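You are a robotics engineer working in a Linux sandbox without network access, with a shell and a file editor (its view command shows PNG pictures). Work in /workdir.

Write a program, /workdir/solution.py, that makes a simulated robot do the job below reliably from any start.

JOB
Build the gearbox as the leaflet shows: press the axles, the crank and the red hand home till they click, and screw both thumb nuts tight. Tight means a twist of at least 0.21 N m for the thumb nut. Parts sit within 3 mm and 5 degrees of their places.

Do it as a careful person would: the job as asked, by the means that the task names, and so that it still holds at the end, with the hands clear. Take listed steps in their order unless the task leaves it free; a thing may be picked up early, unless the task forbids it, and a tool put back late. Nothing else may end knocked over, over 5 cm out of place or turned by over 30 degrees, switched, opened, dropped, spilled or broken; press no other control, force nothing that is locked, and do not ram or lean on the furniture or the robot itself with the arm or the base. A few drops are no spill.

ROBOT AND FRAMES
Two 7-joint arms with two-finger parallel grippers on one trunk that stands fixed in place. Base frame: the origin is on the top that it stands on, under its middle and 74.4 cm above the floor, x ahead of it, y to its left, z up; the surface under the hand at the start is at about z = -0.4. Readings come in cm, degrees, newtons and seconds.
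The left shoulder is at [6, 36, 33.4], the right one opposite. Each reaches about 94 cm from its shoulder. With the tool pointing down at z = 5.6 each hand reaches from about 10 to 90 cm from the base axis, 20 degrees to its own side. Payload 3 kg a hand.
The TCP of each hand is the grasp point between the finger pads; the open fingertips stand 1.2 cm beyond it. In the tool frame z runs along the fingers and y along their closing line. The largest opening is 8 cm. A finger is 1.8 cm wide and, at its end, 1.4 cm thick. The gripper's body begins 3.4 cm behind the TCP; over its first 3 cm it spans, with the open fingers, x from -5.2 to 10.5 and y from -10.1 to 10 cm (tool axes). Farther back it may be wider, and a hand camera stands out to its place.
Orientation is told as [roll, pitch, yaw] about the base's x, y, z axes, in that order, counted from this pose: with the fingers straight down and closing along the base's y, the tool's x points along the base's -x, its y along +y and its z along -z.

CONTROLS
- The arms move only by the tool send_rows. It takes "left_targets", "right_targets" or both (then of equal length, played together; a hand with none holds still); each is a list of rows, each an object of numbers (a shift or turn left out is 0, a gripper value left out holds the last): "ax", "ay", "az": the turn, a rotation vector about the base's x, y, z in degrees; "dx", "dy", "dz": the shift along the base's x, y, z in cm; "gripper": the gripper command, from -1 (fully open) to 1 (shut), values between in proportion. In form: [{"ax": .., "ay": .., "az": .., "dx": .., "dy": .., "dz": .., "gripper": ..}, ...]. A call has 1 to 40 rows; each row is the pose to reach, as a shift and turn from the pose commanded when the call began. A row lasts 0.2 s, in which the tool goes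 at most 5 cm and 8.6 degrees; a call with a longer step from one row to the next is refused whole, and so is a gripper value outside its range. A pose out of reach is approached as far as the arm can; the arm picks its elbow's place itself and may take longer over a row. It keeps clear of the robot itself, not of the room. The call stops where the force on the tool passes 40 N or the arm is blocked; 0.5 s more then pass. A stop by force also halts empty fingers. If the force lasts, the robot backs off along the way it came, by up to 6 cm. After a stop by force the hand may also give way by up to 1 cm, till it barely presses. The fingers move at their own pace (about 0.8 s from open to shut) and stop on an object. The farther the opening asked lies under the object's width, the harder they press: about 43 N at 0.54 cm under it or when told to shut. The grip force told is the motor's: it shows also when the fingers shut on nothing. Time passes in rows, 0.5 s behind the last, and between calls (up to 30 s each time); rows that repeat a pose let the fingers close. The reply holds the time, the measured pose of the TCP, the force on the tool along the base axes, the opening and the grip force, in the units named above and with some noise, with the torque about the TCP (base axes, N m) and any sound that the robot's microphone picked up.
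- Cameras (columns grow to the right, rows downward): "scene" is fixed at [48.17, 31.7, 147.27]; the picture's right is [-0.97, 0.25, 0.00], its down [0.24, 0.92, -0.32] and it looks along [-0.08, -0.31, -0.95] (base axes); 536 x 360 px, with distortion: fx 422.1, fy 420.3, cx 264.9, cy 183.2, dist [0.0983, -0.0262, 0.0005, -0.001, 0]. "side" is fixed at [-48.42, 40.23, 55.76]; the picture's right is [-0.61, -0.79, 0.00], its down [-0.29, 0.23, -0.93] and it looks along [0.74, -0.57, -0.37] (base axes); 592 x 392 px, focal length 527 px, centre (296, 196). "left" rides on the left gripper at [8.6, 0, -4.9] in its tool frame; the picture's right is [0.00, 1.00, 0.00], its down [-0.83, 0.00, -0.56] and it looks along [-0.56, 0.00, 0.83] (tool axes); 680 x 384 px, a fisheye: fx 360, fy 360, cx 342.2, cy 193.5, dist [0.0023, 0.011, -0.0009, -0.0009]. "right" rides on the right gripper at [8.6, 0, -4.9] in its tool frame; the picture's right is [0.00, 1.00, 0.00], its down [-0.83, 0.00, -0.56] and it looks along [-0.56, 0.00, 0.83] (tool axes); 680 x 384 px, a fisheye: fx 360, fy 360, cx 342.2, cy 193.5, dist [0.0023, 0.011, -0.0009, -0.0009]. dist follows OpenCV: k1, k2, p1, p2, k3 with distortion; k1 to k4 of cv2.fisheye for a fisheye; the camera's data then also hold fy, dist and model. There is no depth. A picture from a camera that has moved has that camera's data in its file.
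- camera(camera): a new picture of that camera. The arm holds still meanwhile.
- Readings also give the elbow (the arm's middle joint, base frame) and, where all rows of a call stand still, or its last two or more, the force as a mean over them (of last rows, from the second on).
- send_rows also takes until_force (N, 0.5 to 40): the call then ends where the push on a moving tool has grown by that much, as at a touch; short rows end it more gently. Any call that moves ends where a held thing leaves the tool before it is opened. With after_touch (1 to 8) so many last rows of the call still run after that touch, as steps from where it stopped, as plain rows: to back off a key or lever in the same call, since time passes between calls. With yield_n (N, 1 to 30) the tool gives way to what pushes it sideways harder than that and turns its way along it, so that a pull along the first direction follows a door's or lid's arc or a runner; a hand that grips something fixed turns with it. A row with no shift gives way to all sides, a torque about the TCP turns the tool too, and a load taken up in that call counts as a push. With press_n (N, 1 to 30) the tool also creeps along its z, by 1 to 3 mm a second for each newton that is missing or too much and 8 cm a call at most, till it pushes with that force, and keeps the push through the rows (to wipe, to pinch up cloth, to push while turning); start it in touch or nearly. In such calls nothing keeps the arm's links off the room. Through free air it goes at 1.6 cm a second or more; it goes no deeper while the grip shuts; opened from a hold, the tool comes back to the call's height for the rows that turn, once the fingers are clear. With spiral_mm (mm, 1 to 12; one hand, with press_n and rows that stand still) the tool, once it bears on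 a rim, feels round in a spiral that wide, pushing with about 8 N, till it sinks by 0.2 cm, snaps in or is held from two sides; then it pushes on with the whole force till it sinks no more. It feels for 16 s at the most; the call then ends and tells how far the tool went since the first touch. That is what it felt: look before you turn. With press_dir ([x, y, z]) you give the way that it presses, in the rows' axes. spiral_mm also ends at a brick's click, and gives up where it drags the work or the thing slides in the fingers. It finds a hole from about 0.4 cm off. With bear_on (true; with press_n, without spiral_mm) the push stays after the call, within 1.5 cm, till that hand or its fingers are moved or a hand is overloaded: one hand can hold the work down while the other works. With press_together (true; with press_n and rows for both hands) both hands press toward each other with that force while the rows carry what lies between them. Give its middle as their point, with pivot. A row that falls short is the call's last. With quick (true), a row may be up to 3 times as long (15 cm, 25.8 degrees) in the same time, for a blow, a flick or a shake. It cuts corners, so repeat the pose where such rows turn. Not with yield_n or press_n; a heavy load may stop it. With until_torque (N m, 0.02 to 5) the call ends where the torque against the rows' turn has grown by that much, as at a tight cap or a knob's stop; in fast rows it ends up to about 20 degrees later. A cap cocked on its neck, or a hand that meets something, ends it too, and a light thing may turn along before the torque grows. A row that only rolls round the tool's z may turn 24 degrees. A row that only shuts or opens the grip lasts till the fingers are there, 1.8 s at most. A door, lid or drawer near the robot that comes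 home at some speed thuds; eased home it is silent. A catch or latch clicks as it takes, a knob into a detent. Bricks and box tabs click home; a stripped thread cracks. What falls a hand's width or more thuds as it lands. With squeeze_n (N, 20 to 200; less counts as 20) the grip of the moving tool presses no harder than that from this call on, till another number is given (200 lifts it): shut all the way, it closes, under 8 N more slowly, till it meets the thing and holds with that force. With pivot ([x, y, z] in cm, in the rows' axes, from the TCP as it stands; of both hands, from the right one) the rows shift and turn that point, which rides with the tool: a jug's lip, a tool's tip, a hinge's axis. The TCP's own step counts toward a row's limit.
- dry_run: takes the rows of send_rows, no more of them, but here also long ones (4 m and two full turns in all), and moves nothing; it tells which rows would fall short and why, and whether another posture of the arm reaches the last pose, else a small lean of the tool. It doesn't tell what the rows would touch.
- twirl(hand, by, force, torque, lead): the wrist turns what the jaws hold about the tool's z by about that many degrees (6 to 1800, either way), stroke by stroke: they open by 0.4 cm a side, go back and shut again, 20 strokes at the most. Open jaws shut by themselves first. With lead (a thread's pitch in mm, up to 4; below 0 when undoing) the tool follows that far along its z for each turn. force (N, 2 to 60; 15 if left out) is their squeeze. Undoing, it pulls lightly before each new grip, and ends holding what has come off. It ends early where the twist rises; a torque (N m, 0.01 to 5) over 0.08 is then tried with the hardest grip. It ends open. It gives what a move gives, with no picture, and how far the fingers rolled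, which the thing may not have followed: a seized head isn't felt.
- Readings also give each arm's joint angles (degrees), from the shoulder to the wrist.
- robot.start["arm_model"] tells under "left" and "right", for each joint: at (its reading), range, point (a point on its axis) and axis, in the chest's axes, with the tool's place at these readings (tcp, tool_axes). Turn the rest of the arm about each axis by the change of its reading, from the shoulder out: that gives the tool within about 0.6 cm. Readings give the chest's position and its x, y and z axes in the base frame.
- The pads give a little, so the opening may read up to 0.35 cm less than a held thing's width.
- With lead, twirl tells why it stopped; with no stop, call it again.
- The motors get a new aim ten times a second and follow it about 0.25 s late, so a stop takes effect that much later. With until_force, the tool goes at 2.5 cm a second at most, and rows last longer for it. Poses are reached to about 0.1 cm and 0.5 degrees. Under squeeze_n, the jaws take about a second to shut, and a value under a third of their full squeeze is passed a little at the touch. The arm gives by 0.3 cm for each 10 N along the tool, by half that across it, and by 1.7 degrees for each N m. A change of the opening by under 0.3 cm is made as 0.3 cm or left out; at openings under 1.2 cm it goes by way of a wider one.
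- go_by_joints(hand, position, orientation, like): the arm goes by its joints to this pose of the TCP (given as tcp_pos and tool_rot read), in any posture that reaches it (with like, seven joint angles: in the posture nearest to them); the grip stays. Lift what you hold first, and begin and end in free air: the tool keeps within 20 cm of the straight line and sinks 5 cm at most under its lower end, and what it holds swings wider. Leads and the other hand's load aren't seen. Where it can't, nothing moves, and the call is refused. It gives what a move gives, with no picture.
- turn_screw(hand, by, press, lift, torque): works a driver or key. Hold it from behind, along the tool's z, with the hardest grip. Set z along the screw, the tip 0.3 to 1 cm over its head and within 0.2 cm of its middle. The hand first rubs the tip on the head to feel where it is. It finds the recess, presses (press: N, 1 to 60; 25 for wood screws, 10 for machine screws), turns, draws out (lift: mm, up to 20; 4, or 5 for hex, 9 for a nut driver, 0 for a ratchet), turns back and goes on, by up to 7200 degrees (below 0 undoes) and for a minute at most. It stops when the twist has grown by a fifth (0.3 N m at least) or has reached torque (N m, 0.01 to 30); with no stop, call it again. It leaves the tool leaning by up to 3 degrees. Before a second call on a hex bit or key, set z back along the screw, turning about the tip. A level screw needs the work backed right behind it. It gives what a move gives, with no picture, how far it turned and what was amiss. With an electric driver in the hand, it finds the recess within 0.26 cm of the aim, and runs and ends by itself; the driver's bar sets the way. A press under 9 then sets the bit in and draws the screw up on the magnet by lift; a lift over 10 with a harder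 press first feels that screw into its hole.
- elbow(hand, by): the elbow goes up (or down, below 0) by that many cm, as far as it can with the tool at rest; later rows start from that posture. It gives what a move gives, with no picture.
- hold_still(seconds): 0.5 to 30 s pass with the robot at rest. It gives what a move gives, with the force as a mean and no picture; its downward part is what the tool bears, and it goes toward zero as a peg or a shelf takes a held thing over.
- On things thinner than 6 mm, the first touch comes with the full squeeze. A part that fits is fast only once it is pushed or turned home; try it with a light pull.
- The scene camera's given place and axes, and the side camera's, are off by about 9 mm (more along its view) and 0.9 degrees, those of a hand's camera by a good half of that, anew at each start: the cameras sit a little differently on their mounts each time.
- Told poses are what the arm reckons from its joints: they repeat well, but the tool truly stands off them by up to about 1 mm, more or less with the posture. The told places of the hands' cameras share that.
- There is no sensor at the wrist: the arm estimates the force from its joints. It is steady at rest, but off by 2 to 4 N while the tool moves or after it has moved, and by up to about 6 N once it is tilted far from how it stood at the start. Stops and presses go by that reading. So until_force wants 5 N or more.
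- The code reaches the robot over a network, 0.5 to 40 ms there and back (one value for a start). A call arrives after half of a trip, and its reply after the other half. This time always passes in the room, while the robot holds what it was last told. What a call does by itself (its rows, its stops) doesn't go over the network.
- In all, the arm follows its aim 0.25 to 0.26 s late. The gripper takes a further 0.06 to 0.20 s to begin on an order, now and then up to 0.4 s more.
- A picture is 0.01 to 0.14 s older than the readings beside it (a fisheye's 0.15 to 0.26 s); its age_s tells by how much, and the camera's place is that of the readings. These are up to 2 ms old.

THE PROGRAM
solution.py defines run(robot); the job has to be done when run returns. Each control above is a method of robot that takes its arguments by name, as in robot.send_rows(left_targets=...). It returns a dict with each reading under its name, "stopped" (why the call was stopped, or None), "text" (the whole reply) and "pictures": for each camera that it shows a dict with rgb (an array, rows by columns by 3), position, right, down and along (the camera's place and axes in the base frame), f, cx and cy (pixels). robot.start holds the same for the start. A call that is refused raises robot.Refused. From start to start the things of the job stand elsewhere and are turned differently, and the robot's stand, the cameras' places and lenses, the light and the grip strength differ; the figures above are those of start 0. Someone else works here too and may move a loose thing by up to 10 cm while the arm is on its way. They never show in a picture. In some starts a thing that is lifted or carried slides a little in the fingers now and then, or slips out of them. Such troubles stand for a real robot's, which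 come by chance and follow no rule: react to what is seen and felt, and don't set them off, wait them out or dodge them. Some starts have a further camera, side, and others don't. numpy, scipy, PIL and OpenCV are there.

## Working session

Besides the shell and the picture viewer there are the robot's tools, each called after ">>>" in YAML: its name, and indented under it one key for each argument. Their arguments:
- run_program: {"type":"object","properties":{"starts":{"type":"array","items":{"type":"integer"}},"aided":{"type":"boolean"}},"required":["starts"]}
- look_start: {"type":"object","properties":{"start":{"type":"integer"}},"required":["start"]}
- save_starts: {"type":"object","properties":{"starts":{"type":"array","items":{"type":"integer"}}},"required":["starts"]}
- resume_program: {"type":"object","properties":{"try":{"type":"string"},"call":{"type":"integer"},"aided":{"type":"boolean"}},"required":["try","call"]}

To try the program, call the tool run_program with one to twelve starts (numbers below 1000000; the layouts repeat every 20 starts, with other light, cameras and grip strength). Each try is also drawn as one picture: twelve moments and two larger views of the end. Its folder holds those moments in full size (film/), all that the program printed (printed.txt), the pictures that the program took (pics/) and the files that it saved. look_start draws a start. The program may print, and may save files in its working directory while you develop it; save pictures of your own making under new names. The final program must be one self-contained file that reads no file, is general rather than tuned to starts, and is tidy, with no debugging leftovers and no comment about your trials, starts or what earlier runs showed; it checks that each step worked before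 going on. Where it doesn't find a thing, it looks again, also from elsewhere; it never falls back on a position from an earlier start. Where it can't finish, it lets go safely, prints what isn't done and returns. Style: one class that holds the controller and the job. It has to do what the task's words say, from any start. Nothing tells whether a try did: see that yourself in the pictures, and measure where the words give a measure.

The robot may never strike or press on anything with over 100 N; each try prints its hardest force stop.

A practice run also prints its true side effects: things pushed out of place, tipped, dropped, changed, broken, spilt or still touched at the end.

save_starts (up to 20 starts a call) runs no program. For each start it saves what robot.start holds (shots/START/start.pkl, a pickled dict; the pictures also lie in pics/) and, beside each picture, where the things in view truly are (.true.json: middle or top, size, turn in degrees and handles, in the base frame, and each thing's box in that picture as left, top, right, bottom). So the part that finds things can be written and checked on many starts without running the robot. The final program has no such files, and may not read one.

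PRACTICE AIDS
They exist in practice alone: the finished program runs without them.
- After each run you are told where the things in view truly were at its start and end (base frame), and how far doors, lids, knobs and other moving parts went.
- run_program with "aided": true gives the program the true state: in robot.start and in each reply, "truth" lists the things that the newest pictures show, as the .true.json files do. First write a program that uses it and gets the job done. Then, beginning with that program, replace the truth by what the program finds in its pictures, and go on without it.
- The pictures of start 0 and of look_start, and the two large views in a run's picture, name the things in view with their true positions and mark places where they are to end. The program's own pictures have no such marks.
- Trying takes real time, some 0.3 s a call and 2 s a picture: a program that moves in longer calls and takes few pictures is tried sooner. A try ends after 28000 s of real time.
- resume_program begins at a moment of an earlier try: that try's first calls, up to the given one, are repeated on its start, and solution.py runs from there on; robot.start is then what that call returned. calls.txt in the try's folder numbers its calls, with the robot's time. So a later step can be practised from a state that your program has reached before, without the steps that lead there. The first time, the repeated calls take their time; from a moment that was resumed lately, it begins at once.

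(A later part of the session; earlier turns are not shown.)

```bash
cd /workdir && cat src/60_handle.py
```

```text
    # ================================================================== taking and putting down
    def balls(self, kind):
        """Balls over a part, in its own frame."""
        corners = kind.corners
        inner = [corners[:8] * (share, 1, 1) for share in (1, 0.6, 0.2)]
        points = np.vstack([corners[::max(len(corners) // 24, 1)], *inner])
        return np.c_[points, np.full(len(points), 0.6)]

    def pick(self, pickup):
        """Looks at a part from close by, takes it and lifts it."""
        hand, part, kind = pickup.hand, pickup.part, pickup.part.kind
        part.taken_at, part.stuck, self.clicked = [part.pose], False, False
        self.go_to([pickup])
        view = self.look(hand)
        pose = self.refit([view], kind, part.pose, (24, 14, 8, 5, 4))
        agreement = self.agreement(view, self.shape(kind, pose), pose)
        if agreement is None or agreement < 0.3 and part.confirmed:
            pose = part.pose
        elif agreement < 0.3:
            raise self.Setback(f"the {part.name} is not where it was", part)
        correction = pose @ np.linalg.inv(part.pose)
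        pickup.way, part.pose = correction @ np.array(pickup.way), correction @ pickup.pose
        if self.room_gap(*self.tool_balls(pickup.way, pickup.opening), self.blocks(part)).min() < -0.15:
            raise self.Setback(f"the {part.name} has to be taken in another way")
        if self.move(hand, pickup.way[1], until_force=20) and self.lower(hand, pickup.way[2], 0.5, 10) < 0.35:
            self.grip(hand, 0, squeeze_n=200)
        if not self.squeezes(hand) or abs(self.opening(hand) - pickup.width) > (0.4 if part.pose[2, 2] > 0.995 else 1):
            self.barred[hand].append(pickup.ending)
            self.release(hand, pickup.opening, pickup.way)
            raise self.Setback(f"the fingers missed the {part.name}", part)
        held, balls = np.linalg.inv(self.tool(hand)) @ part.pose, self.balls(kind)
        held[1, 3] = pickup.held[1, 3]
        balls[:, :3] = self.apply(held, balls[:, :3])
        self.load = SimpleNamespace(hand=hand, part=part, pickup=pickup, held=held, balls=balls,
                                    width=self.opening(hand))
        self.move(hand, pickup.way[1], 0.6)
        self.move(hand, pickup.way[0])

    def release(self, hand, opening, way):
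        """Opens the fingers and goes back up a way."""
        self.load = None
        self.grip(hand, opening)
        for pose in way[-2::-1]:
            self.move(hand, pose, 1.5)

    def seek(self, hand, mouth, depth=0.8):
        """Feels round a pose till the part sinks so deep into a hole or on to a pin; returns the shift that did it.

        The part may have slid in the fingers, so the highest touch tells the true level of the mouth.
        """
        sideways, pecks, heights, level = self.heading(mouth[:3, 1]), list(self.PECKS), {}, 0.0
        self.move(hand, self.raised(mouth, self.above(hand, mouth)))
        self.lower(hand, self.raised(mouth, 1.2), 0.3)
        while pecks:
            along, across = peck = pecks.pop(0)
            aside = along * self.toward(sideways - 90) + across * self.toward(sideways)
            if heights:
                self.move(hand, self.shifted(self.raised(mouth, self.above(hand, mouth)), aside))
            self.lower(hand, self.shifted(self.raised(mouth, level - depth - 0.35), aside), 0.12)
            heights[peck] = self.above(hand, mouth)
            if heights[peck] < level - depth:
                return aside + (0, 0, level)
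            level, deepest = max(heights.values()), min(heights, key=heights.get)
            if heights[deepest] < level - depth - 0.05:
                pecks.insert(0, deepest)
            self.move(hand, self.raised(self.aim[hand], 1.3))
        self.move(hand, self.raised(mouth, 3))
        raise self.Setback(f"the {self.load.part.name} did not go on", self.base)

    def put_down(self, stations):
        """Puts the carried part down at the first of some stations that the arm gets to."""
        part = self.load.part
        station = self.go_to(stations)
        self.move(station.hand, station.way[1])
        shift = self.seek(station.hand, self.raised(station.way[2], 2.4)) if self.holders_of(station.pose) else 0
        self.lower(station.hand, self.shifted(station.way[2], shift), 0.3)
        self.release(station.hand, station.opening, station.way)
        part.pose = station.pose

    def drag(self, part):
        """Draws a part that no hand can take to where one can; tells whether there was a way."""
        try:
            station = self.go_to(self.drags(part))
        except self.Setback:
            return False
        hand, way = station.hand, station.way
        if self.move(hand, way[1], 0.5) and self.lower(hand, self.raised(way[2], -0.9), 0.1) < 1.3:
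            pressing = self.raised(way[2], self.above(hand, way[2]) - 0.3)
            self.move(hand, pressing, 0.1)
            self.move(hand, self.shifted(pressing, station.shift), 0.4, until_force=30)
            part.pose = self.shifted(part.pose, station.shift)
        self.barred[hand].append(station.ending)
        self.release(hand, 8, self.way_to(self.aim[hand], 1.2, 1.5))
        return True

    def let_go(self):
        """Puts what a hand still carries back where it was taken, or on a free spot, or else down where the hand is."""
        if not self.load:
            return
        hand, pickup = self.load.hand, self.load.pickup
        back = [] if any(self.on_pin(pickup.pose, step) for step in self.steps) else [pickup] * 2
        for stations in back, self.setdowns(pickup, self.load.held, SimpleNamespace(hand=hand, tilt=0)):
            with suppress(self.Setback):
                if self.load:
                    self.put_down(stations)
        if self.load:
            here, self.load = self.aim[hand], None
            way = [here, self.raised(here, self.table + 1.3 - here[2, 3])]
            self.lower(hand, way[1], 0.5)
            self.release(hand, self.opening(hand) + 1.2, way)

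    # ================================================================== fitting
    def support(self, view, shape, pose):
        """The share of a shape's outline that lies on edges of a picture, lengthwise or else crosswise."""
        camera = np.linalg.inv(pose) @ self.camera(view)
        rows = self.edges(view, shape, camera, 5)
        here, *aside = (self.project(view, rows[:, :3] + by, camera) for by in ((0, 0, 0), (0.1, 0, 0), (0, 0.1, 0)))
        weights = np.minimum(((aside - here) * rows[:, 3:5]).sum(2) ** 2, 1)
        return ((weights @ ((rows[:, 8] > 0.5) & (np.abs(rows[:, 7]) < 3)) + 12) / (weights.sum(1) + 20)).min()

    def sight_base(self, hand):
        """Corrects the base's pose by a picture from close by."""
        view, shape = self.look(hand), self.shape(self.base.kind, self.base.pose)
        if self.load:
            carried = np.linalg.inv(self.base.pose) @ self.load.part.pose
            shape["cover"] = shape.get("cover", []) + [self.apply(carried, solid)
                                                       for solid in self.solids(self.load.part.kind.shape)]
        self.base.pose[2, 3] = self.table
        pose = self.fit([view], shape, self.base.pose, (0.3, 0.3, 0.1, 0, 0, 0.7), (6, 3, 2))
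        if self.support(view, shape, pose) > 0.45:
            self.base.pose = self.raised(pose, self.table - pose[2, 3])
        elif not self.base.confirmed:
            raise self.Setback("the base is not where it was", self.base)

    def thread(self, step):
        """Brings the carried part over its hole or pin, lowers it, turning a gear till its teeth mesh, and lets go."""
        hand, part, held = self.load.hand, self.load.part, self.load.held
        station = self.go_to(self.deliveries(hand, step, held, self.blocks()))
        self.sight_base(hand)
        over, mouth, _ = self.approach(step, held, station.turn)
        shift, outward = self.seek(hand, mouth, 0.4 if step.how == "press" else 0.8), 0.1 * self.base.pose[:3, 0]
        for turn in self.MESHING if step.how == "mesh" else (0,):
            end = self.shifted(self.approach(step, held, station.turn + turn)[2], shift + bool(turn) * outward)
            if turn:
                self.move(hand, self.raised(self.aim[hand], 0.7))
                self.move(hand, self.raised(end, self.above(hand, end)))
            if self.lower(hand, end, 0.2, 11 if turn else 7) < 0.55:
                break
        for force in (12, 24) if step.how == "press" and self.above(hand, end) < 1.6 else ():
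            if force == 12 or not self.clicked:
                self.move(hand, self.raised(end, -0.9), 0.08, until_force=force)
        self.release(hand, part.kind.width + 1, [self.raised(self.aim[hand], -self.above(hand, over)), end])

    def either_hand(self, options, x):
        """Yields stations of both hands at a place along the base, where they may touch what stands there."""
        blocks, place = self.blocks(), self.apply(self.base.pose, (x, 0, 0))
        return self.both_stations(options, blocks[np.hypot(*(blocks[:, :2] - place[:2]).T) > 0.8])

    def feel(self, x, top, straddle=0.0, press=False):
        """Lowers the fingertips on to a place along the base, and may press there till it clicks.

        Returns by how much they stay higher than the top that is expected.
        """
        options = []
        for yaw, tilt in product(range(0, 360, 15), self.TILTS):
            local = self.pose((x, 0, top), yaw, tilt) @ self.DOWN @ self.pose((0.8 * np.sign(tilt), 0, -1.2))
            options.append(SimpleNamespace(way=[self.raised(self.base.pose @ local, up) for up in (4.5, 0.2)],
                                           local=local, opening=straddle, cost=abs(tilt) / 25))
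        station = self.go_to(self.either_hand(options, x))
        hand = station.hand
        self.sight_base(hand)
        goal = self.base.pose @ station.local
        if self.lower(hand, self.raised(goal, 1), 0.4) < 0.2:
            self.lower(hand, self.raised(goal, -0.7), 0.1)
        high = self.above(hand, goal)
        for depth in np.arange(0.5, 2.4, 0.25) if press and -0.3 < high < 1.4 else ():
            drift = (self.tool(hand) - self.aim[hand])[:3, 3] * (1, 1, 0)
            self.move(hand, self.shifted(self.raised(goal, high - depth), -drift), 0.1)
            high = self.above(hand, goal)
            if self.clicked or self.state["stopped"] or self.force(hand)[2] > self.FIRM:
                break
        self.move(hand, self.raised(goal, 4.5), 1.5)
        return high

    def free_turn(self, hand, poses, blocks):
        """How many of some poses the tool can go through from where it is."""
        postures = self.trace(hand, self.joints(hand), poses, self.scene(hand, blocks), self.opening(hand))
        short = re.search(r"row (\d+)", self.robot.dry_run(**self.rows(hand, poses))["text"])
        return max(min(len(postures), int(short[1]) - 2 if short else len(poses)), 0)

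    def screw(self, step, high):
        """Runs a nut that stands so high down its stud, stroke by stroke; tells whether it then resisted two twists."""
        nut = self.part("nut", self.base.pose @ self.seat(step), 1)

        def turned(tool, angle, up=0.0):
            return nut.pose @ self.pose((0, 0, max(up, 0.05)), -angle) @ np.linalg.inv(nut.pose) @ tool

        options = [grasp for tilt in self.TILTS for grasp in self.grasps(nut, tilt, 0.8)]
        for option in options:
            tool = option.way[-1]
            option.way = [self.raised(tool, 4)] + [turned(tool, angle) for angle in (0, 20, 0, -20, 0)]
            option.cost *= 3
        station = self.go_to(self.either_hand(options, step.x))
        hand, tool, blocks = station.hand, station.way[-1], self.blocks()
        blocks = blocks[np.hypot(*(blocks[:, :2] - nut.pose[:2, 3]).T) > 0.8]
        if self.lower(hand, turned(tool, 0, high), 0.5) > 0.3:
            return False
        first, last = (pace * self.free_turn(hand, [turned(tool, pace * row, high) for row in range(1, 16)], blocks)
                       for pace in (-8, 8))

        def turn_to(angle, pace, lead=0.0, **options):
            start = -self.heading((self.aim[hand] @ np.linalg.inv(tool))[:3, 0])
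            angles = np.linspace(start, angle, int(np.clip(np.ceil(abs(angle - start) / pace), 1, 40)) + 1)[1:]
            self.follow(hand, [turned(tool, each, high - lead * (each - start) / 360) for each in angles], **options)
            return (-self.heading((self.tool(hand) @ np.linalg.inv(tool))[:3, 0]) - start) / 360

        resisted = 0
        for _ in range(150 if last - first > 30 else 0):
            turn_to(first, 8)
            turn_to(first + 4, 2)
            self.grip(hand, 0, squeeze_n=20 if high > -0.1 else 35)
            if high <= -0.1:
                turn_to(first + 24, 1.5, until_torque=self.TIGHT)
                resisted += "torque" in (self.state["stopped"] or "")
            if resisted < 2:
                high -= self.PITCH * turn_to(last, 8, self.PITCH, squeeze_n=20, until_torque=1.5 * self.TIGHT)
            self.grip(hand, station.opening)
            if resisted == 2 or high < -0.8:
                break
        self.move(hand, self.raised(self.aim[hand], 3.5), 1.5)
        return resisted == 2

    def settle(self, part, step):
        """Presses or screws home a part that is on its pin, as its step asks, and checks that it sits at its height."""
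        kind, seat, pressed, high = part.kind, self.base.pose @ self.seat(step), step.how == "press", 0
        if "collar" in part.name:
            hand = min(self.HANDS, key=lambda hand: np.linalg.norm((self.tool(hand) - seat)[:3, 3]))
            seen = (self.agreement(self.look(hand), self.shape(kind, seat), seat) or 0) > 0.4
            high = 0 if seen or self.belief(self.inspect(seat[:3, 3], 3), kind, seat) > 0.35 else -9
        elif not (pressed and self.clicked):
            high = self.feel(step.x, step.home + kind.top, kind.straddle, pressed)
            high = 0 if pressed and self.clicked else high
        if step.how == "screw" and -0.3 < high < 1.5:
            high = self.feel(step.x, step.home + kind.top, kind.straddle) if self.screw(step, high) else 1
            if high > 0.2:
                raise self.Setback("the nut did not come tight")
        turn, tolerance = self.heading((np.linalg.inv(seat) @ part.pose)[:3, 0]), 0.1 if pressed else 0.3
        part.pose = self.raised(seat @ self.pose(yaw=turn), high if high > -tolerance else 12)
        part.stuck = high > tolerance or high < -tolerance and pressed
        if high < -tolerance:
            raise self.Setback(f"the {part.name} is not at its place", part)
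        if high > tolerance:
            raise self.Setback(f"the {part.name} sits {high * 10:.0f} mm high")
        part.seat = self.seat(step, turn)

    # ================================================================== the job
    def recover(self, setback, step):
        """Empties the hand and finds again what a setback has put in doubt."""
        print(f"Setback: {setback.args[0]}.")
        things = [self.load.part] if self.load else []
        things += [thing for thing in setback.args[1:] if not (things and thing is things[0])]
        self.let_go()
        for thing in things:
            seat = self.base.pose @ self.seat(step)
            if thing is self.base:
                self.locate(thing)
            elif not self.on_pin(thing.pose, step):
                for holder in self.holders_of(thing.pose):
                    self.locate(holder)
                on_pin = [self.raised(seat, up) for up in np.arange(0, step.entry - step.home, 0.4)]
                self.locate(thing, thing.taken_at + on_pin)

    def attempt(self, step):
        """Takes a step one move further, keeping to a part that was taken before; tells whether it is done."""
        if not self.loose(step.name):
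            self.search([], [step.name], True)
        parts = self.loose(step.name)
        if not parts:
            raise self.Setback(f"the {step.name} was not found")
        threaded = [part for part in parts if self.on_pin(part.pose, step)]
        if threaded and not threaded[0].stuck:
            self.settle(threaded[0], step)
            return True
        parts = threaded or [part for part in parts if part.taken_at] or parts
        pickup, taker = self.plan(step, parts)
        if not pickup:
            self.drag(parts[0])
            raise self.Setback(f"no hand got at the {step.name}", parts[0])
        self.pick(pickup)
        if taker:
            self.put_down(self.setdowns(pickup, self.load.held, taker))
        else:
            self.thread(step)
        return False

    def make_room(self, _):
        """Moves a part away that no hand would get at once the gearbox stands; tells whether none is left to move."""
        cornered = [part for part in self.parts if part.name not in ("base", "holder", "axle")
                    and self.effort(part, self.blocks(part, True)) == np.inf]
        pickups = [pickup for part in cornered for pickup in self.all_pickups(part, self.blocks(part))]
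        for pickup in sorted(pickups, key=lambda pickup: pickup.cost)[:12]:
            taker = SimpleNamespace(hand=pickup.hand, tilt=0)
            if next(self.setdowns(pickup, pickup.held, taker), None):
                self.pick(pickup)
                self.put_down(self.setdowns(pickup, self.load.held, taker))
                return False
        for part in cornered:
            if all(pickup.part is not part for pickup in pickups) and self.drag(part):
                raise self.Setback(f"no hand got at the {part.name}", part)
        return True

    def persist(self, action, step):
        """Repeats an action until it is done, recovering from its setbacks."""
        self.barred = {hand: [] for hand in self.HANDS}
        for part in self.parts:
            part.confirmed = False
        for _ in range(24):
            try:
                if action(step):
                    return
            except self.Setback as setback:
                self.recover(setback, step)
        raise self.Setback(f"too many tries at the {step.name}")

    def build(self):
        """Does the leaflet's steps in their order, and tells what is left if it cannot finish."""
        left = list(self.steps)
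        try:
            self.survey()
            with suppress(self.Setback):
                self.persist(self.make_room, left[0])
            while left:
                self.persist(self.attempt, left[0])
                print(f"The {left.pop(0).name} {'has clicked home' if self.clicked else 'is in place'}.")
            print("The gearbox is built.")
        except (self.Setback, self.robot.Refused) as trouble:
            print(f"Stopped: {trouble.args[0]}. Not done: {', '.join(step.name for step in left)}.")
            self.let_go()
        for hand in self.HANDS:
            self.park(hand)


def run(robot):
    GearboxBuilder(robot).build()
```

```bash
cd /workdir && cat src/10_head.py src/15_things.py src/16_init.py src/18_kinds.py src/20_see.py
```

```text
"""Builds the gearbox of the leaflet with two arms and their hand cameras.

Lengths are in cm, angles in degrees and forces in N. Places are in the robot's base frame,
and a pose is a 4 x 4 matrix.
"""
import re
from contextlib import suppress
from functools import partial
from heapq import merge
from itertools import islice, product
from types import SimpleNamespace

import cv2
import numpy as np
from scipy.sparse.csgraph import dijkstra
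from scipy.spatial import ConvexHull
from scipy.spatial.transform import Rotation


class GearboxBuilder:
    """The controller (kinematics, collision checks, moves, vision) and the assembly job."""

    # ------------------------------------------------------------------ the robot
    HANDS = ("left", "right")
    SIDE = {"left": 1, "right": -1}
    DOWN = np.diag([-1.0, 1.0, -1.0, 1.0])
    # Modified Denavit-Hartenberg rows: length, sine of the twist, offset.
    LINKS = ((0, 0, 0), (0, -1, 0), (0, 1, 31.6), (8.25, 1, 0), (-8.25, -1, 38.4), (0, 1, 0), (8.8, 1, 0))
    TOOL_LENGTH = 20.7
    JOINT_SIGN = {"left": np.array([-1, 1, -1, -1, -1, -1, -1]), "right": np.array([1, 1, 1, -1, 1, -1, 1])}
    JOINT_ZERO = np.array([0, 0, 0, 0, 0, 180, 0])
    JOINT_WEIGHT = np.array([1, 1, 0.7, 0.8, 0.4, 0.4, 0.2])
    # Balls that cover an arm: link, centre in the link's frame, radius.
    ARM = np.array([
        (0, -1, 0, -28.4, 8), (0, -7, 0, -29, 9),
        (1, 0, -7.5, 0, 6), (1, 0, -3, -6, 5.5), (1, 0, 0, -12, 6), (1, 0, 0, -18, 7.5),
        (2, 0, 0, 0, 6), (2, 0, 0, 7.5, 6), (2, 0, -7, 3, 6), (2, 0, -12, 0, 6), (2, 0, -17, 0, 6),
        (3, 0, 0, -10, 6), (3, 0, 0, -6, 5), (3, 8, 6, 0, 5.5), (3, 8, 0, 0, 5.5),
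        (4, -8, 9.5, 0, 6), (4, 0, 0, 6, 5.5), (4, -8, 6, 0, 5.5), (4, -8.25, 16.4, 0, 6),
        (5, 0, 7.5, 0, 5.5), (5, 0, 4, -17, 4), (6, 0, 0, 0, 5), (6, 8.8, -1, 0, 4.8), (6, 8.8, 3.5, 0, 5.2),
        (7, 0, 0, 7, 4.8)])
    # Balls that cover the gripper's body and its camera, in the tool frame.
    PALM = np.array(
        [(0, y, -5.7, 2.3) for y in range(-8, 9, 2)] + [(0, y, -9.5, 3.0) for y in (-7.4, -3.7, 0, 3.7, 7.4)]
        + [(x, y, -4.4, 1.0) for x in (-1, 1) for y in (-9.2, 9.2)]
        + [(0, -6.5, -13, 2.8), (0, 6.5, -13, 2.8), (9.0, 0, -7.0, 2.0), (5.5, 0, -7.5, 1.5), (-3.5, 0, -7.2, 2.2)]
        + [(x, y, z, 0.7) for x, z in ((8.75, -5.05), (-4.7, -5.05)) for y in (-1.2, 1.2)])
    # The robot keeps its grippers out of a drum round each arm's foot: how far its axis lies ahead and inward
    # of the shoulder's, its radius, its bottom and its top.
    DRUM = (0.55, 9.65, 3.1, 14.5)
    # Balls that cover the mast between the arms and the head on it.
    MAST = np.array(
        [(0, 0, 1, 6.2), (0, 0, 5, 6.0)] + [(x, y, 11.2, 2.2) for x in (3.5, 6.8) for y in (-1.5, 1.5)]
        + [(-4.5, 0, 11.5, 3.5), (-9.5, 0, 12, 4.5), (-20, 0, 104, 14)]
        + [(-0.21 * z, 0, 12 + z, 3.0) for z in range(0, 90, 4)])
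    # Corners of a generous hull round one finger, from its pad outward.
    FINGER = np.array([(x, y, z) for x in (-1.4, 1.4) for y, z in ((-0.2, 1.6), (1.9, 1.6), (-0.2, -3.4), (3.6, -3.4))])
    # The corner of each open finger that faces the camera, and the middle of the pads along the tool.
    TIPS = {"neutral": [np.array([(0.87, 4.05 * side, 0.93), (0.87, 5.45 * side, 0.93), (0.87, 5.45 * side, -0.55)])
                        for side in (1, -1)]}
    CAMERA = (8.6, 0, -4.9)
    PAD = 0.35
    # The most by which the arm gives for each newton, and a push that takes the stiffest fit home.
    GIVE, FIRM = 0.06, 32
    MOST_STRAIN = 4.0
    # Leans of the tool about the fingers' closing line; at those over zero the camera is on the upper side.
    TILTS = (0, 20, -20, 32, -32, 41, -41, 50, 56)

    # ------------------------------------------------------------------ the things
    # A colour is where all its rows are positive. A row weighs log(R/G), log(G/B) and log brightness,
    # each taken relative to the table's wood, and adds a constant.
    COLOURS = {
        "any": ((0, 0, 0, 1),),
        "wood": ((1, 0, 0, .06), (-1, 0, 0, .06), (0, 1, 0, .1), (0, -1, 0, .1)),
        "beech": ((1, .2, 0, -.052), (-1, 0, 0, .2), (-1, .6, 0, .075), (0, -1, -.15, .27)),
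        "grey": ((-.5, -.85, 0, -.17), (0, 1, 0, .55), (1, -.6, 0, .2), (-1, .6, 0, .09), (0, 0, .3, .3)),
        "neutral": ((-.5, -.85, 0, -.1), (0, 1, 0, .55)),
        "steel": ((-.5, -.85, 0, -.14), (0, 1, 0, .55)),
        "blue": ((0, -1, 0, -.5),),
        "green": ((-1, .6, 0, -.3),),
        "orange": ((1, -.17, 0, -.22), (-.4, 1, 0, .2), (.6, .5, .1, -.15)),
        "red": ((1, -.6, 0, -.48), (.4, -1, 0, -.2)),
        "brass": ((0, 1, .15, -.27), (-1, .17, 0, .2), (1, 0, 0, .2)),
        "brown": ((1, -.6, 0, -.085), (-1, .6, 0, .35), (0, 0, -.3, -.04), (-1, 0, 0, .36)),
        "black": ((0, -.3, -.3, -.35), (1, -.6, 0, .2), (-1, .6, 0, .12), (0, 1, 0, .6), (0, -1, 0, .3))}
    COLOURS["white"] = COLOURS["grey"]
    # The thickness of the plates under the arms' feet, and the friction of a part on the table.
    FOOT_PLATE, FRICTION = 0.2, 0.5
    # The base's thickness, its holes and studs along its length, and the slots of the axles' holder.
    PLATE = 2.0
    HOLES = (-8.175, -2.725, 2.725, 8.175)
    STUDS = (-14.48, 14.48)
    STUD_TOP = 10.8
    SLOTS = (-6, -2, 2, 6)
    # The studs' pitch, and the twist in N m that a nut has to resist: 0.21 and a margin for the reading.
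    PITCH, TIGHT = 0.125, 0.3
    # Where a hole is felt for, in turn: along the fingers' pads, where a part may be off most, and across them.
    PECKS = ((0, 0), (0.2, 0), (-0.2, 0), (0, 0.18), (0, -0.18), (0.4, 0), (-0.4, 0),
             (0.25, 0.2), (-0.25, -0.2), (0.25, -0.2), (-0.25, 0.2), (0.6, 0), (-0.6, 0))
    # Turns at which a wheel is tried, ever finer, over the pitch of its 24 teeth.
    MESHING = (0, 7.5, -3.75, 3.75, -5.6, -1.9, 1.9, 5.6)
    # The map of the table has cells of 1 cm and reaches this far each way from the robot.
    MAP = 130
    # The leaflet leans back from its lower edge by at least this slope, and is no higher than this.
    LEAN, LEAFLET_TOP = 0.4, 28.5
    # The leaflet's steps: the part, its place along the base, the height of its foot over the table
    # where it meets its hole or pin and where it is home, and how it goes on.
    STEPS = (
        [("axle", x, 2.0, 0.8, "press") for x in HOLES]
        + [(f"{size} collar", x, 8.1, 2.0, "slide") for size, x in zip(("short", "short", "medium", "tall"), HOLES)]
        + [("pinion", HOLES[0], 8.1, 3.0, "slide"), ("white gear", HOLES[1], 8.1, 3.0, "mesh"),
           ("blue gear", HOLES[2], 8.1, 4.1, "mesh"), ("green gear", HOLES[3], 8.1, 5.2, "mesh")]
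        + [("sleeve", x, 10.8, 2.0, "slide") for x in STUDS]
        + [("bridge", 0.0, 10.8, 7.35, "slide"), ("ring", HOLES[3], 10.5, 8.35, "slide")]
        + [("nut", x, 10.8, 8.35, "screw") for x in STUDS]
        + [("crank", HOLES[0], 9.9, 8.87, "press"), ("red hand", HOLES[3], 10.5, 9.52, "press")])

    class Setback(Exception):
        """A try did not work out: what went wrong, and the things that have to be looked for."""

    def __init__(self, robot):
        self.robot, self.state = robot, robot.start
        self.random = np.random.default_rng(0)
        model = robot.start["arm_model"]
        self.shoulder = {hand: np.add(robot.start["chest position"], model[hand]["point"][0]) for hand in self.HANDS}
        self.limits = {hand: np.array(model[hand]["range"]) for hand in self.HANDS}
        self.seating = {hand: np.eye(4) for hand in self.HANDS}
        self.aim = {hand: self.tool(hand) for hand in self.HANDS}
        self.barred = {hand: [] for hand in self.HANDS}
        self.trail = {hand: [self.joints(hand)] for hand in self.HANDS}
        self.tints = {hand: [] for hand in self.HANDS}
        self.kinds = self.catalogue()
        self.parts, self.base, self.load = [], None, None
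        self.clicked = False
        self.steps = [SimpleNamespace(name=name, x=x, entry=entry, home=home, how=how)
                      for name, x, entry, home, how in self.STEPS]
        self.table = -0.5
        self.wood = np.zeros((2 * self.MAP, 2 * self.MAP), np.uint8)
        self.margin = np.full(self.wood.shape, -99.0)
        self.free = np.array([(self.shoulder[hand] + 14 * self.toward(angle) - (back, 0, 0))[:2]
                              for hand in self.HANDS for angle in range(0, 360, 45) for back in (0, 20)])
        self.walls = self.backward = None
        for hand in self.HANDS:
            self.widen_room(self.robot_balls(hand, self.joints(hand))[:, :2])

    # ================================================================== the kit
    def catalogue(self):
        """Every kind of thing: its coloured solids (z is its axis, 0 its foot) and the ways it can lie."""
        cylinder, box = self.cylinder, self.box

        def kind(count, shape, hold=(0, 0), rests=((0, 0),), falls=(), **traits):
            corners = np.vstack([np.vstack(solids) for solids in shape.values()])
            colour, solids = next(iter(shape.items()))
            cue = np.vstack(solids)

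            def resting(pitch, roll=0):
                pose = self.pose(pitch=pitch, roll=roll)
                return self.raised(pose, -self.apply(pose, corners)[:, 2].min() * bool(pitch or roll))

            return SimpleNamespace(**{**dict(
                count=count, shape=shape, grip=hold[0], width=hold[1], corners=corners, colour=colour,
                height=corners[:, 2].max(), top=corners[np.hypot(*corners.T[:2]) < 2.5, 2].max(initial=0),
                length=np.ptp(cue, axis=0).max(), rests=[resting(*angles) for angles in rests],
                falls=[resting(*np.atleast_1d(angles)) for angles in falls],
                middle=(solids[0].mean(0) + (cue.min(0) + cue.max(0)) / 2) / 2,
                area=ConvexHull(cue, qhull_options="QJ").area / 4,
                turns=1, shifts=(0,), skews=range(-75, 91, 15), mirror=0.0, ends=1, sway=35, straddle=0.0), **traits})

        def turned(colour, *steps):
            return {colour: [cylinder(radius, 0, top) for radius, top in steps]}

        label = box((9.5, 15.5), (-4.7, -2.9), (self.PLATE + 0.04,))
        pointer = np.array([(x, y, z) for x, y in ((0.9, 0.4), (0.9, -0.4), (2.35, 0)) for z in (0, 0.45)])
        bearings = [cylinder(0.97 if 5 < abs(x) < 10 else 0.46, 1, 1, x) for x in self.HOLES + self.STUDS]
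        return {
            "base": kind(1, {"green": [label], "orange": [label * (-1, 1, 1)],
                             "grey": [box((-16.5, 16.5), (-5, 5), (self.PLATE,))],
                             "any": [cylinder(0.43, self.PLATE, self.PLATE, x) for x in self.HOLES]}, turns=2),
            "holder": kind(1, {"beech": [box((-8.5, 8.5), (-2.5, 2.5), (0, 3))]}, turns=2),
            "axle": kind(4, turned("steel", (0.39, 7.45)), (5.8, 0.8), rests=(), falls=(90, 57),
                         mirror=7.45, ends=2, sway=-1),
            "short collar": kind(2, turned("brass", (0.9, 1.0)), (1.0, 1.8), falls=(90,), ends=2),
            "medium collar": kind(1, turned("brass", (0.9, 2.1)), (1.5, 1.8), falls=(90,), ends=2, sway=24),
            "tall collar": kind(1, turned("brass", (0.9, 3.2)), (2.5, 1.8), falls=(90,), ends=2, sway=16),
            "pinion": kind(1, turned("orange", (1.85, 1), (0.9, 5.6), (0.5, 6.85)), (4.6, 1.8), falls=(103,), sway=24),
            "white gear": kind(1, turned("white", (3.55, 1), (1.05, 4.3)), (3.4, 2.1), falls=(130,), straddle=1.3),
            "blue gear": kind(1, turned("blue", (3.55, 1), (1.05, 3.2)), (3.1, 2.1), falls=(141,), straddle=1.3),
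            "green gear": kind(1, turned("green", (3.55, 1), (0.9, 4.05), (0.5, 5.3)), (3.1, 1.8), falls=(127,)),
            "sleeve": kind(2, turned("black", (1.1, 5.35)), (4.7, 2.2), falls=(90,), ends=2, sway=12, straddle=1.3),
            "bridge": kind(1, {"brown": [box((-16.45, 16.45), (-1.58, 1.58), (0, 1))], "any": bearings}, (1.0, 3.2),
                           turns=2, shifts=(0, 3, -3, 6, -6, 10, -10, 15, -15), skews=(0,)),
            "ring": kind(1, turned("brass", (2.5, 0.9)), (1.0, 5.0), straddle=2.6),
            "nut": kind(2, {"brass": [cylinder(1.48, 0.5, 1.6), cylinder(0.7, 0, 0.6)]}, (1.2, 3.0),
                        falls=(90, 180), sway=20, straddle=1.3),
            "crank": kind(1, {"orange": [cylinder(1.1, 0, 1.6), box((0, 3.92), (-0.65, 0.65), (0, 0.6))],
                              "black": [cylinder(0.57, 0.6, 2.8, 3.33)]}, (1.6, 2.2), ((6.5, 90), (6.5, -90), (0, 0)),
                          turns=8, skews=range(-45, 46, 15)),
            "red hand": kind(1, {"red": [cylinder(1.1, 0, 1.6), pointer]}, (1.45, 2.2),
                             falls=((28, 90), (28, -90), (0, 180)), turns=12)}

    # ================================================================== pictures
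    def view(self, hand, picture, tool, opening):
        """A picture with its camera's told pose, and its colours measured against the table's wood."""
        rgb = picture["rgb"]
        told = np.eye(4)
        told[:3] = np.transpose([picture[key] for key in ("right", "down", "along", "position")])
        lens = np.array([[picture["f"], 0, picture["cx"]], [0, picture["fy"], picture["cy"]], [0, 0, 1]])
        view = SimpleNamespace(hand=hand, tool=tool, told=told, lens=lens, dist=np.array(picture["dist"], float),
                               rgb=rgb, masks={},
                               border=np.pad(np.zeros(np.subtract(rgb.shape[:2], 8), np.uint8), 4, constant_values=1))
        view.hidden = view.border.copy()
        for side in (1, -1):
            finger = self.apply(tool, (self.FINGER + (0, opening / 2, 0)) * (1, side, 1))
            cv2.fillConvexPoly(view.hidden, cv2.convexHull(self.project(view, finger).astype(np.int32)), 1)
        logs = np.log(cv2.GaussianBlur(rgb.astype(np.float32), (0, 0), 0.8) + 4)
        tint = np.dstack([logs[..., :2] - logs[..., 1:], logs.mean(2)])
        view.tint = (tint - self.wood_tint(view, tint)).astype(np.float32)
        return view

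    def wood_tint(self, view, tint):
        """How the table looks in a picture: at first its commonest warm colour just ahead of the robot."""
        pixels = np.argwhere(view.hidden[::4, ::4] == 0) * 4
        samples, known = tint[tuple(pixels.T)], self.tints[view.hand]
        if known:
            wood, radii = np.median(known, 0), (0.08, 0.06)
        else:
            wood, radii = np.array([0.21, 0.39, 4.4]), (0.2, 0.14, 0.1, 0.06)
            distance = np.linalg.norm(self.cast(view, pixels[:, ::-1], self.table) - (30, 0, 0), axis=1)
            samples = samples[distance < np.quantile(distance, 0.2)]
        for radius in radii:
            near = np.linalg.norm(samples[:, :2] - wood[:2], axis=1) < radius
            if near.sum() > 100:
                wood = np.median(samples[near], 0)
        known.append(wood)
        return wood

    def mask(self, view, colour):
        """The pixels of a colour.

        Two are told from the grey base by their pattern: steel is a narrow band, and white is nowhere wide and smooth.
        """
        if colour not in view.masks:
            rows = np.array(self.COLOURS[colour], np.float32)
            mask = (rows[:, :3] @ view.tint.reshape(-1, 3).T + rows[:, 3:] > 0).all(0).reshape(view.tint.shape[:2])
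            if colour == "steel":
                layers = cv2.medianBlur(np.dstack([mask, view.tint[..., 2], mask]), 5)
                narrow = cv2.morphologyEx(layers, cv2.MORPH_TOPHAT, np.ones((35, 35))).max(2) > 0.16
                mask &= cv2.morphologyEx(narrow.astype(np.uint8), cv2.MORPH_CLOSE, np.ones((5, 5))) > 0
            if colour == "white":
                light = cv2.GaussianBlur(view.tint[..., 2], (0, 0), 1.3)
                smooth = (mask & (cv2.morphologyEx(light, cv2.MORPH_GRADIENT, np.ones((3, 3))) < 0.06)).astype(np.uint8)
                wide = cv2.distanceTransform(cv2.medianBlur(smooth, 5), cv2.DIST_L2, 3) > 14
                mask &= cv2.distanceTransform((~wide).astype(np.uint8), cv2.DIST_L2, 3) > 18
                mask &= cv2.dilate(cv2.erode(mask.astype(np.uint8), np.ones((11, 11))), np.ones((25, 25))) > 0
            view.masks[colour] = mask.astype(np.uint8)
        return view.masks[colour]

    def camera(self, view):
        """Where the camera truly was: its told pose, corrected by how it sits on its mount."""
        return view.told @ self.seating[view.hand]

    def project(self, view, points, camera=None):
        camera = self.camera(view) if camera is None else camera
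        local = (np.reshape(points, (-1, 3)) - camera[:3, 3]) @ camera[:3, :3]
        off_axis = np.hypot(local[:, 0], local[:, 1]) + 1e-9
        angle = np.minimum(np.arctan2(off_axis, local[:, 2]), 1.6)
        bent = angle * np.polyval(np.r_[view.dist[::-1], 1], angle ** 2)
        return local[:, :2] * (bent / off_axis)[:, None] * view.lens.diagonal()[:2] + view.lens[:2, 2]

    def rays(self, view, pixels):
        flat = cv2.fisheye.undistortPoints(np.reshape(pixels, (-1, 1, 2)).astype(float), view.lens, view.dist)
        rays = np.c_[flat[:, 0], np.ones(len(flat))] @ self.camera(view)[:3, :3].T
        return rays / np.linalg.norm(rays, axis=1)[:, None]

    def cast(self, view, pixels, height):
        """Where the pixels' rays meet a level plane."""
        eye, rays = self.camera(view)[:3, 3], self.rays(view, pixels)
        return eye + rays * (height - eye[2]) / np.minimum(rays[:, 2:], -1e-3)

    @staticmethod
    def sample(image, pixels):
        """Values of an image at a grid of pixels."""
        return cv2.remap(image, pixels.astype(np.float32), None, cv2.INTER_LINEAR, borderMode=cv2.BORDER_REPLICATE)
```

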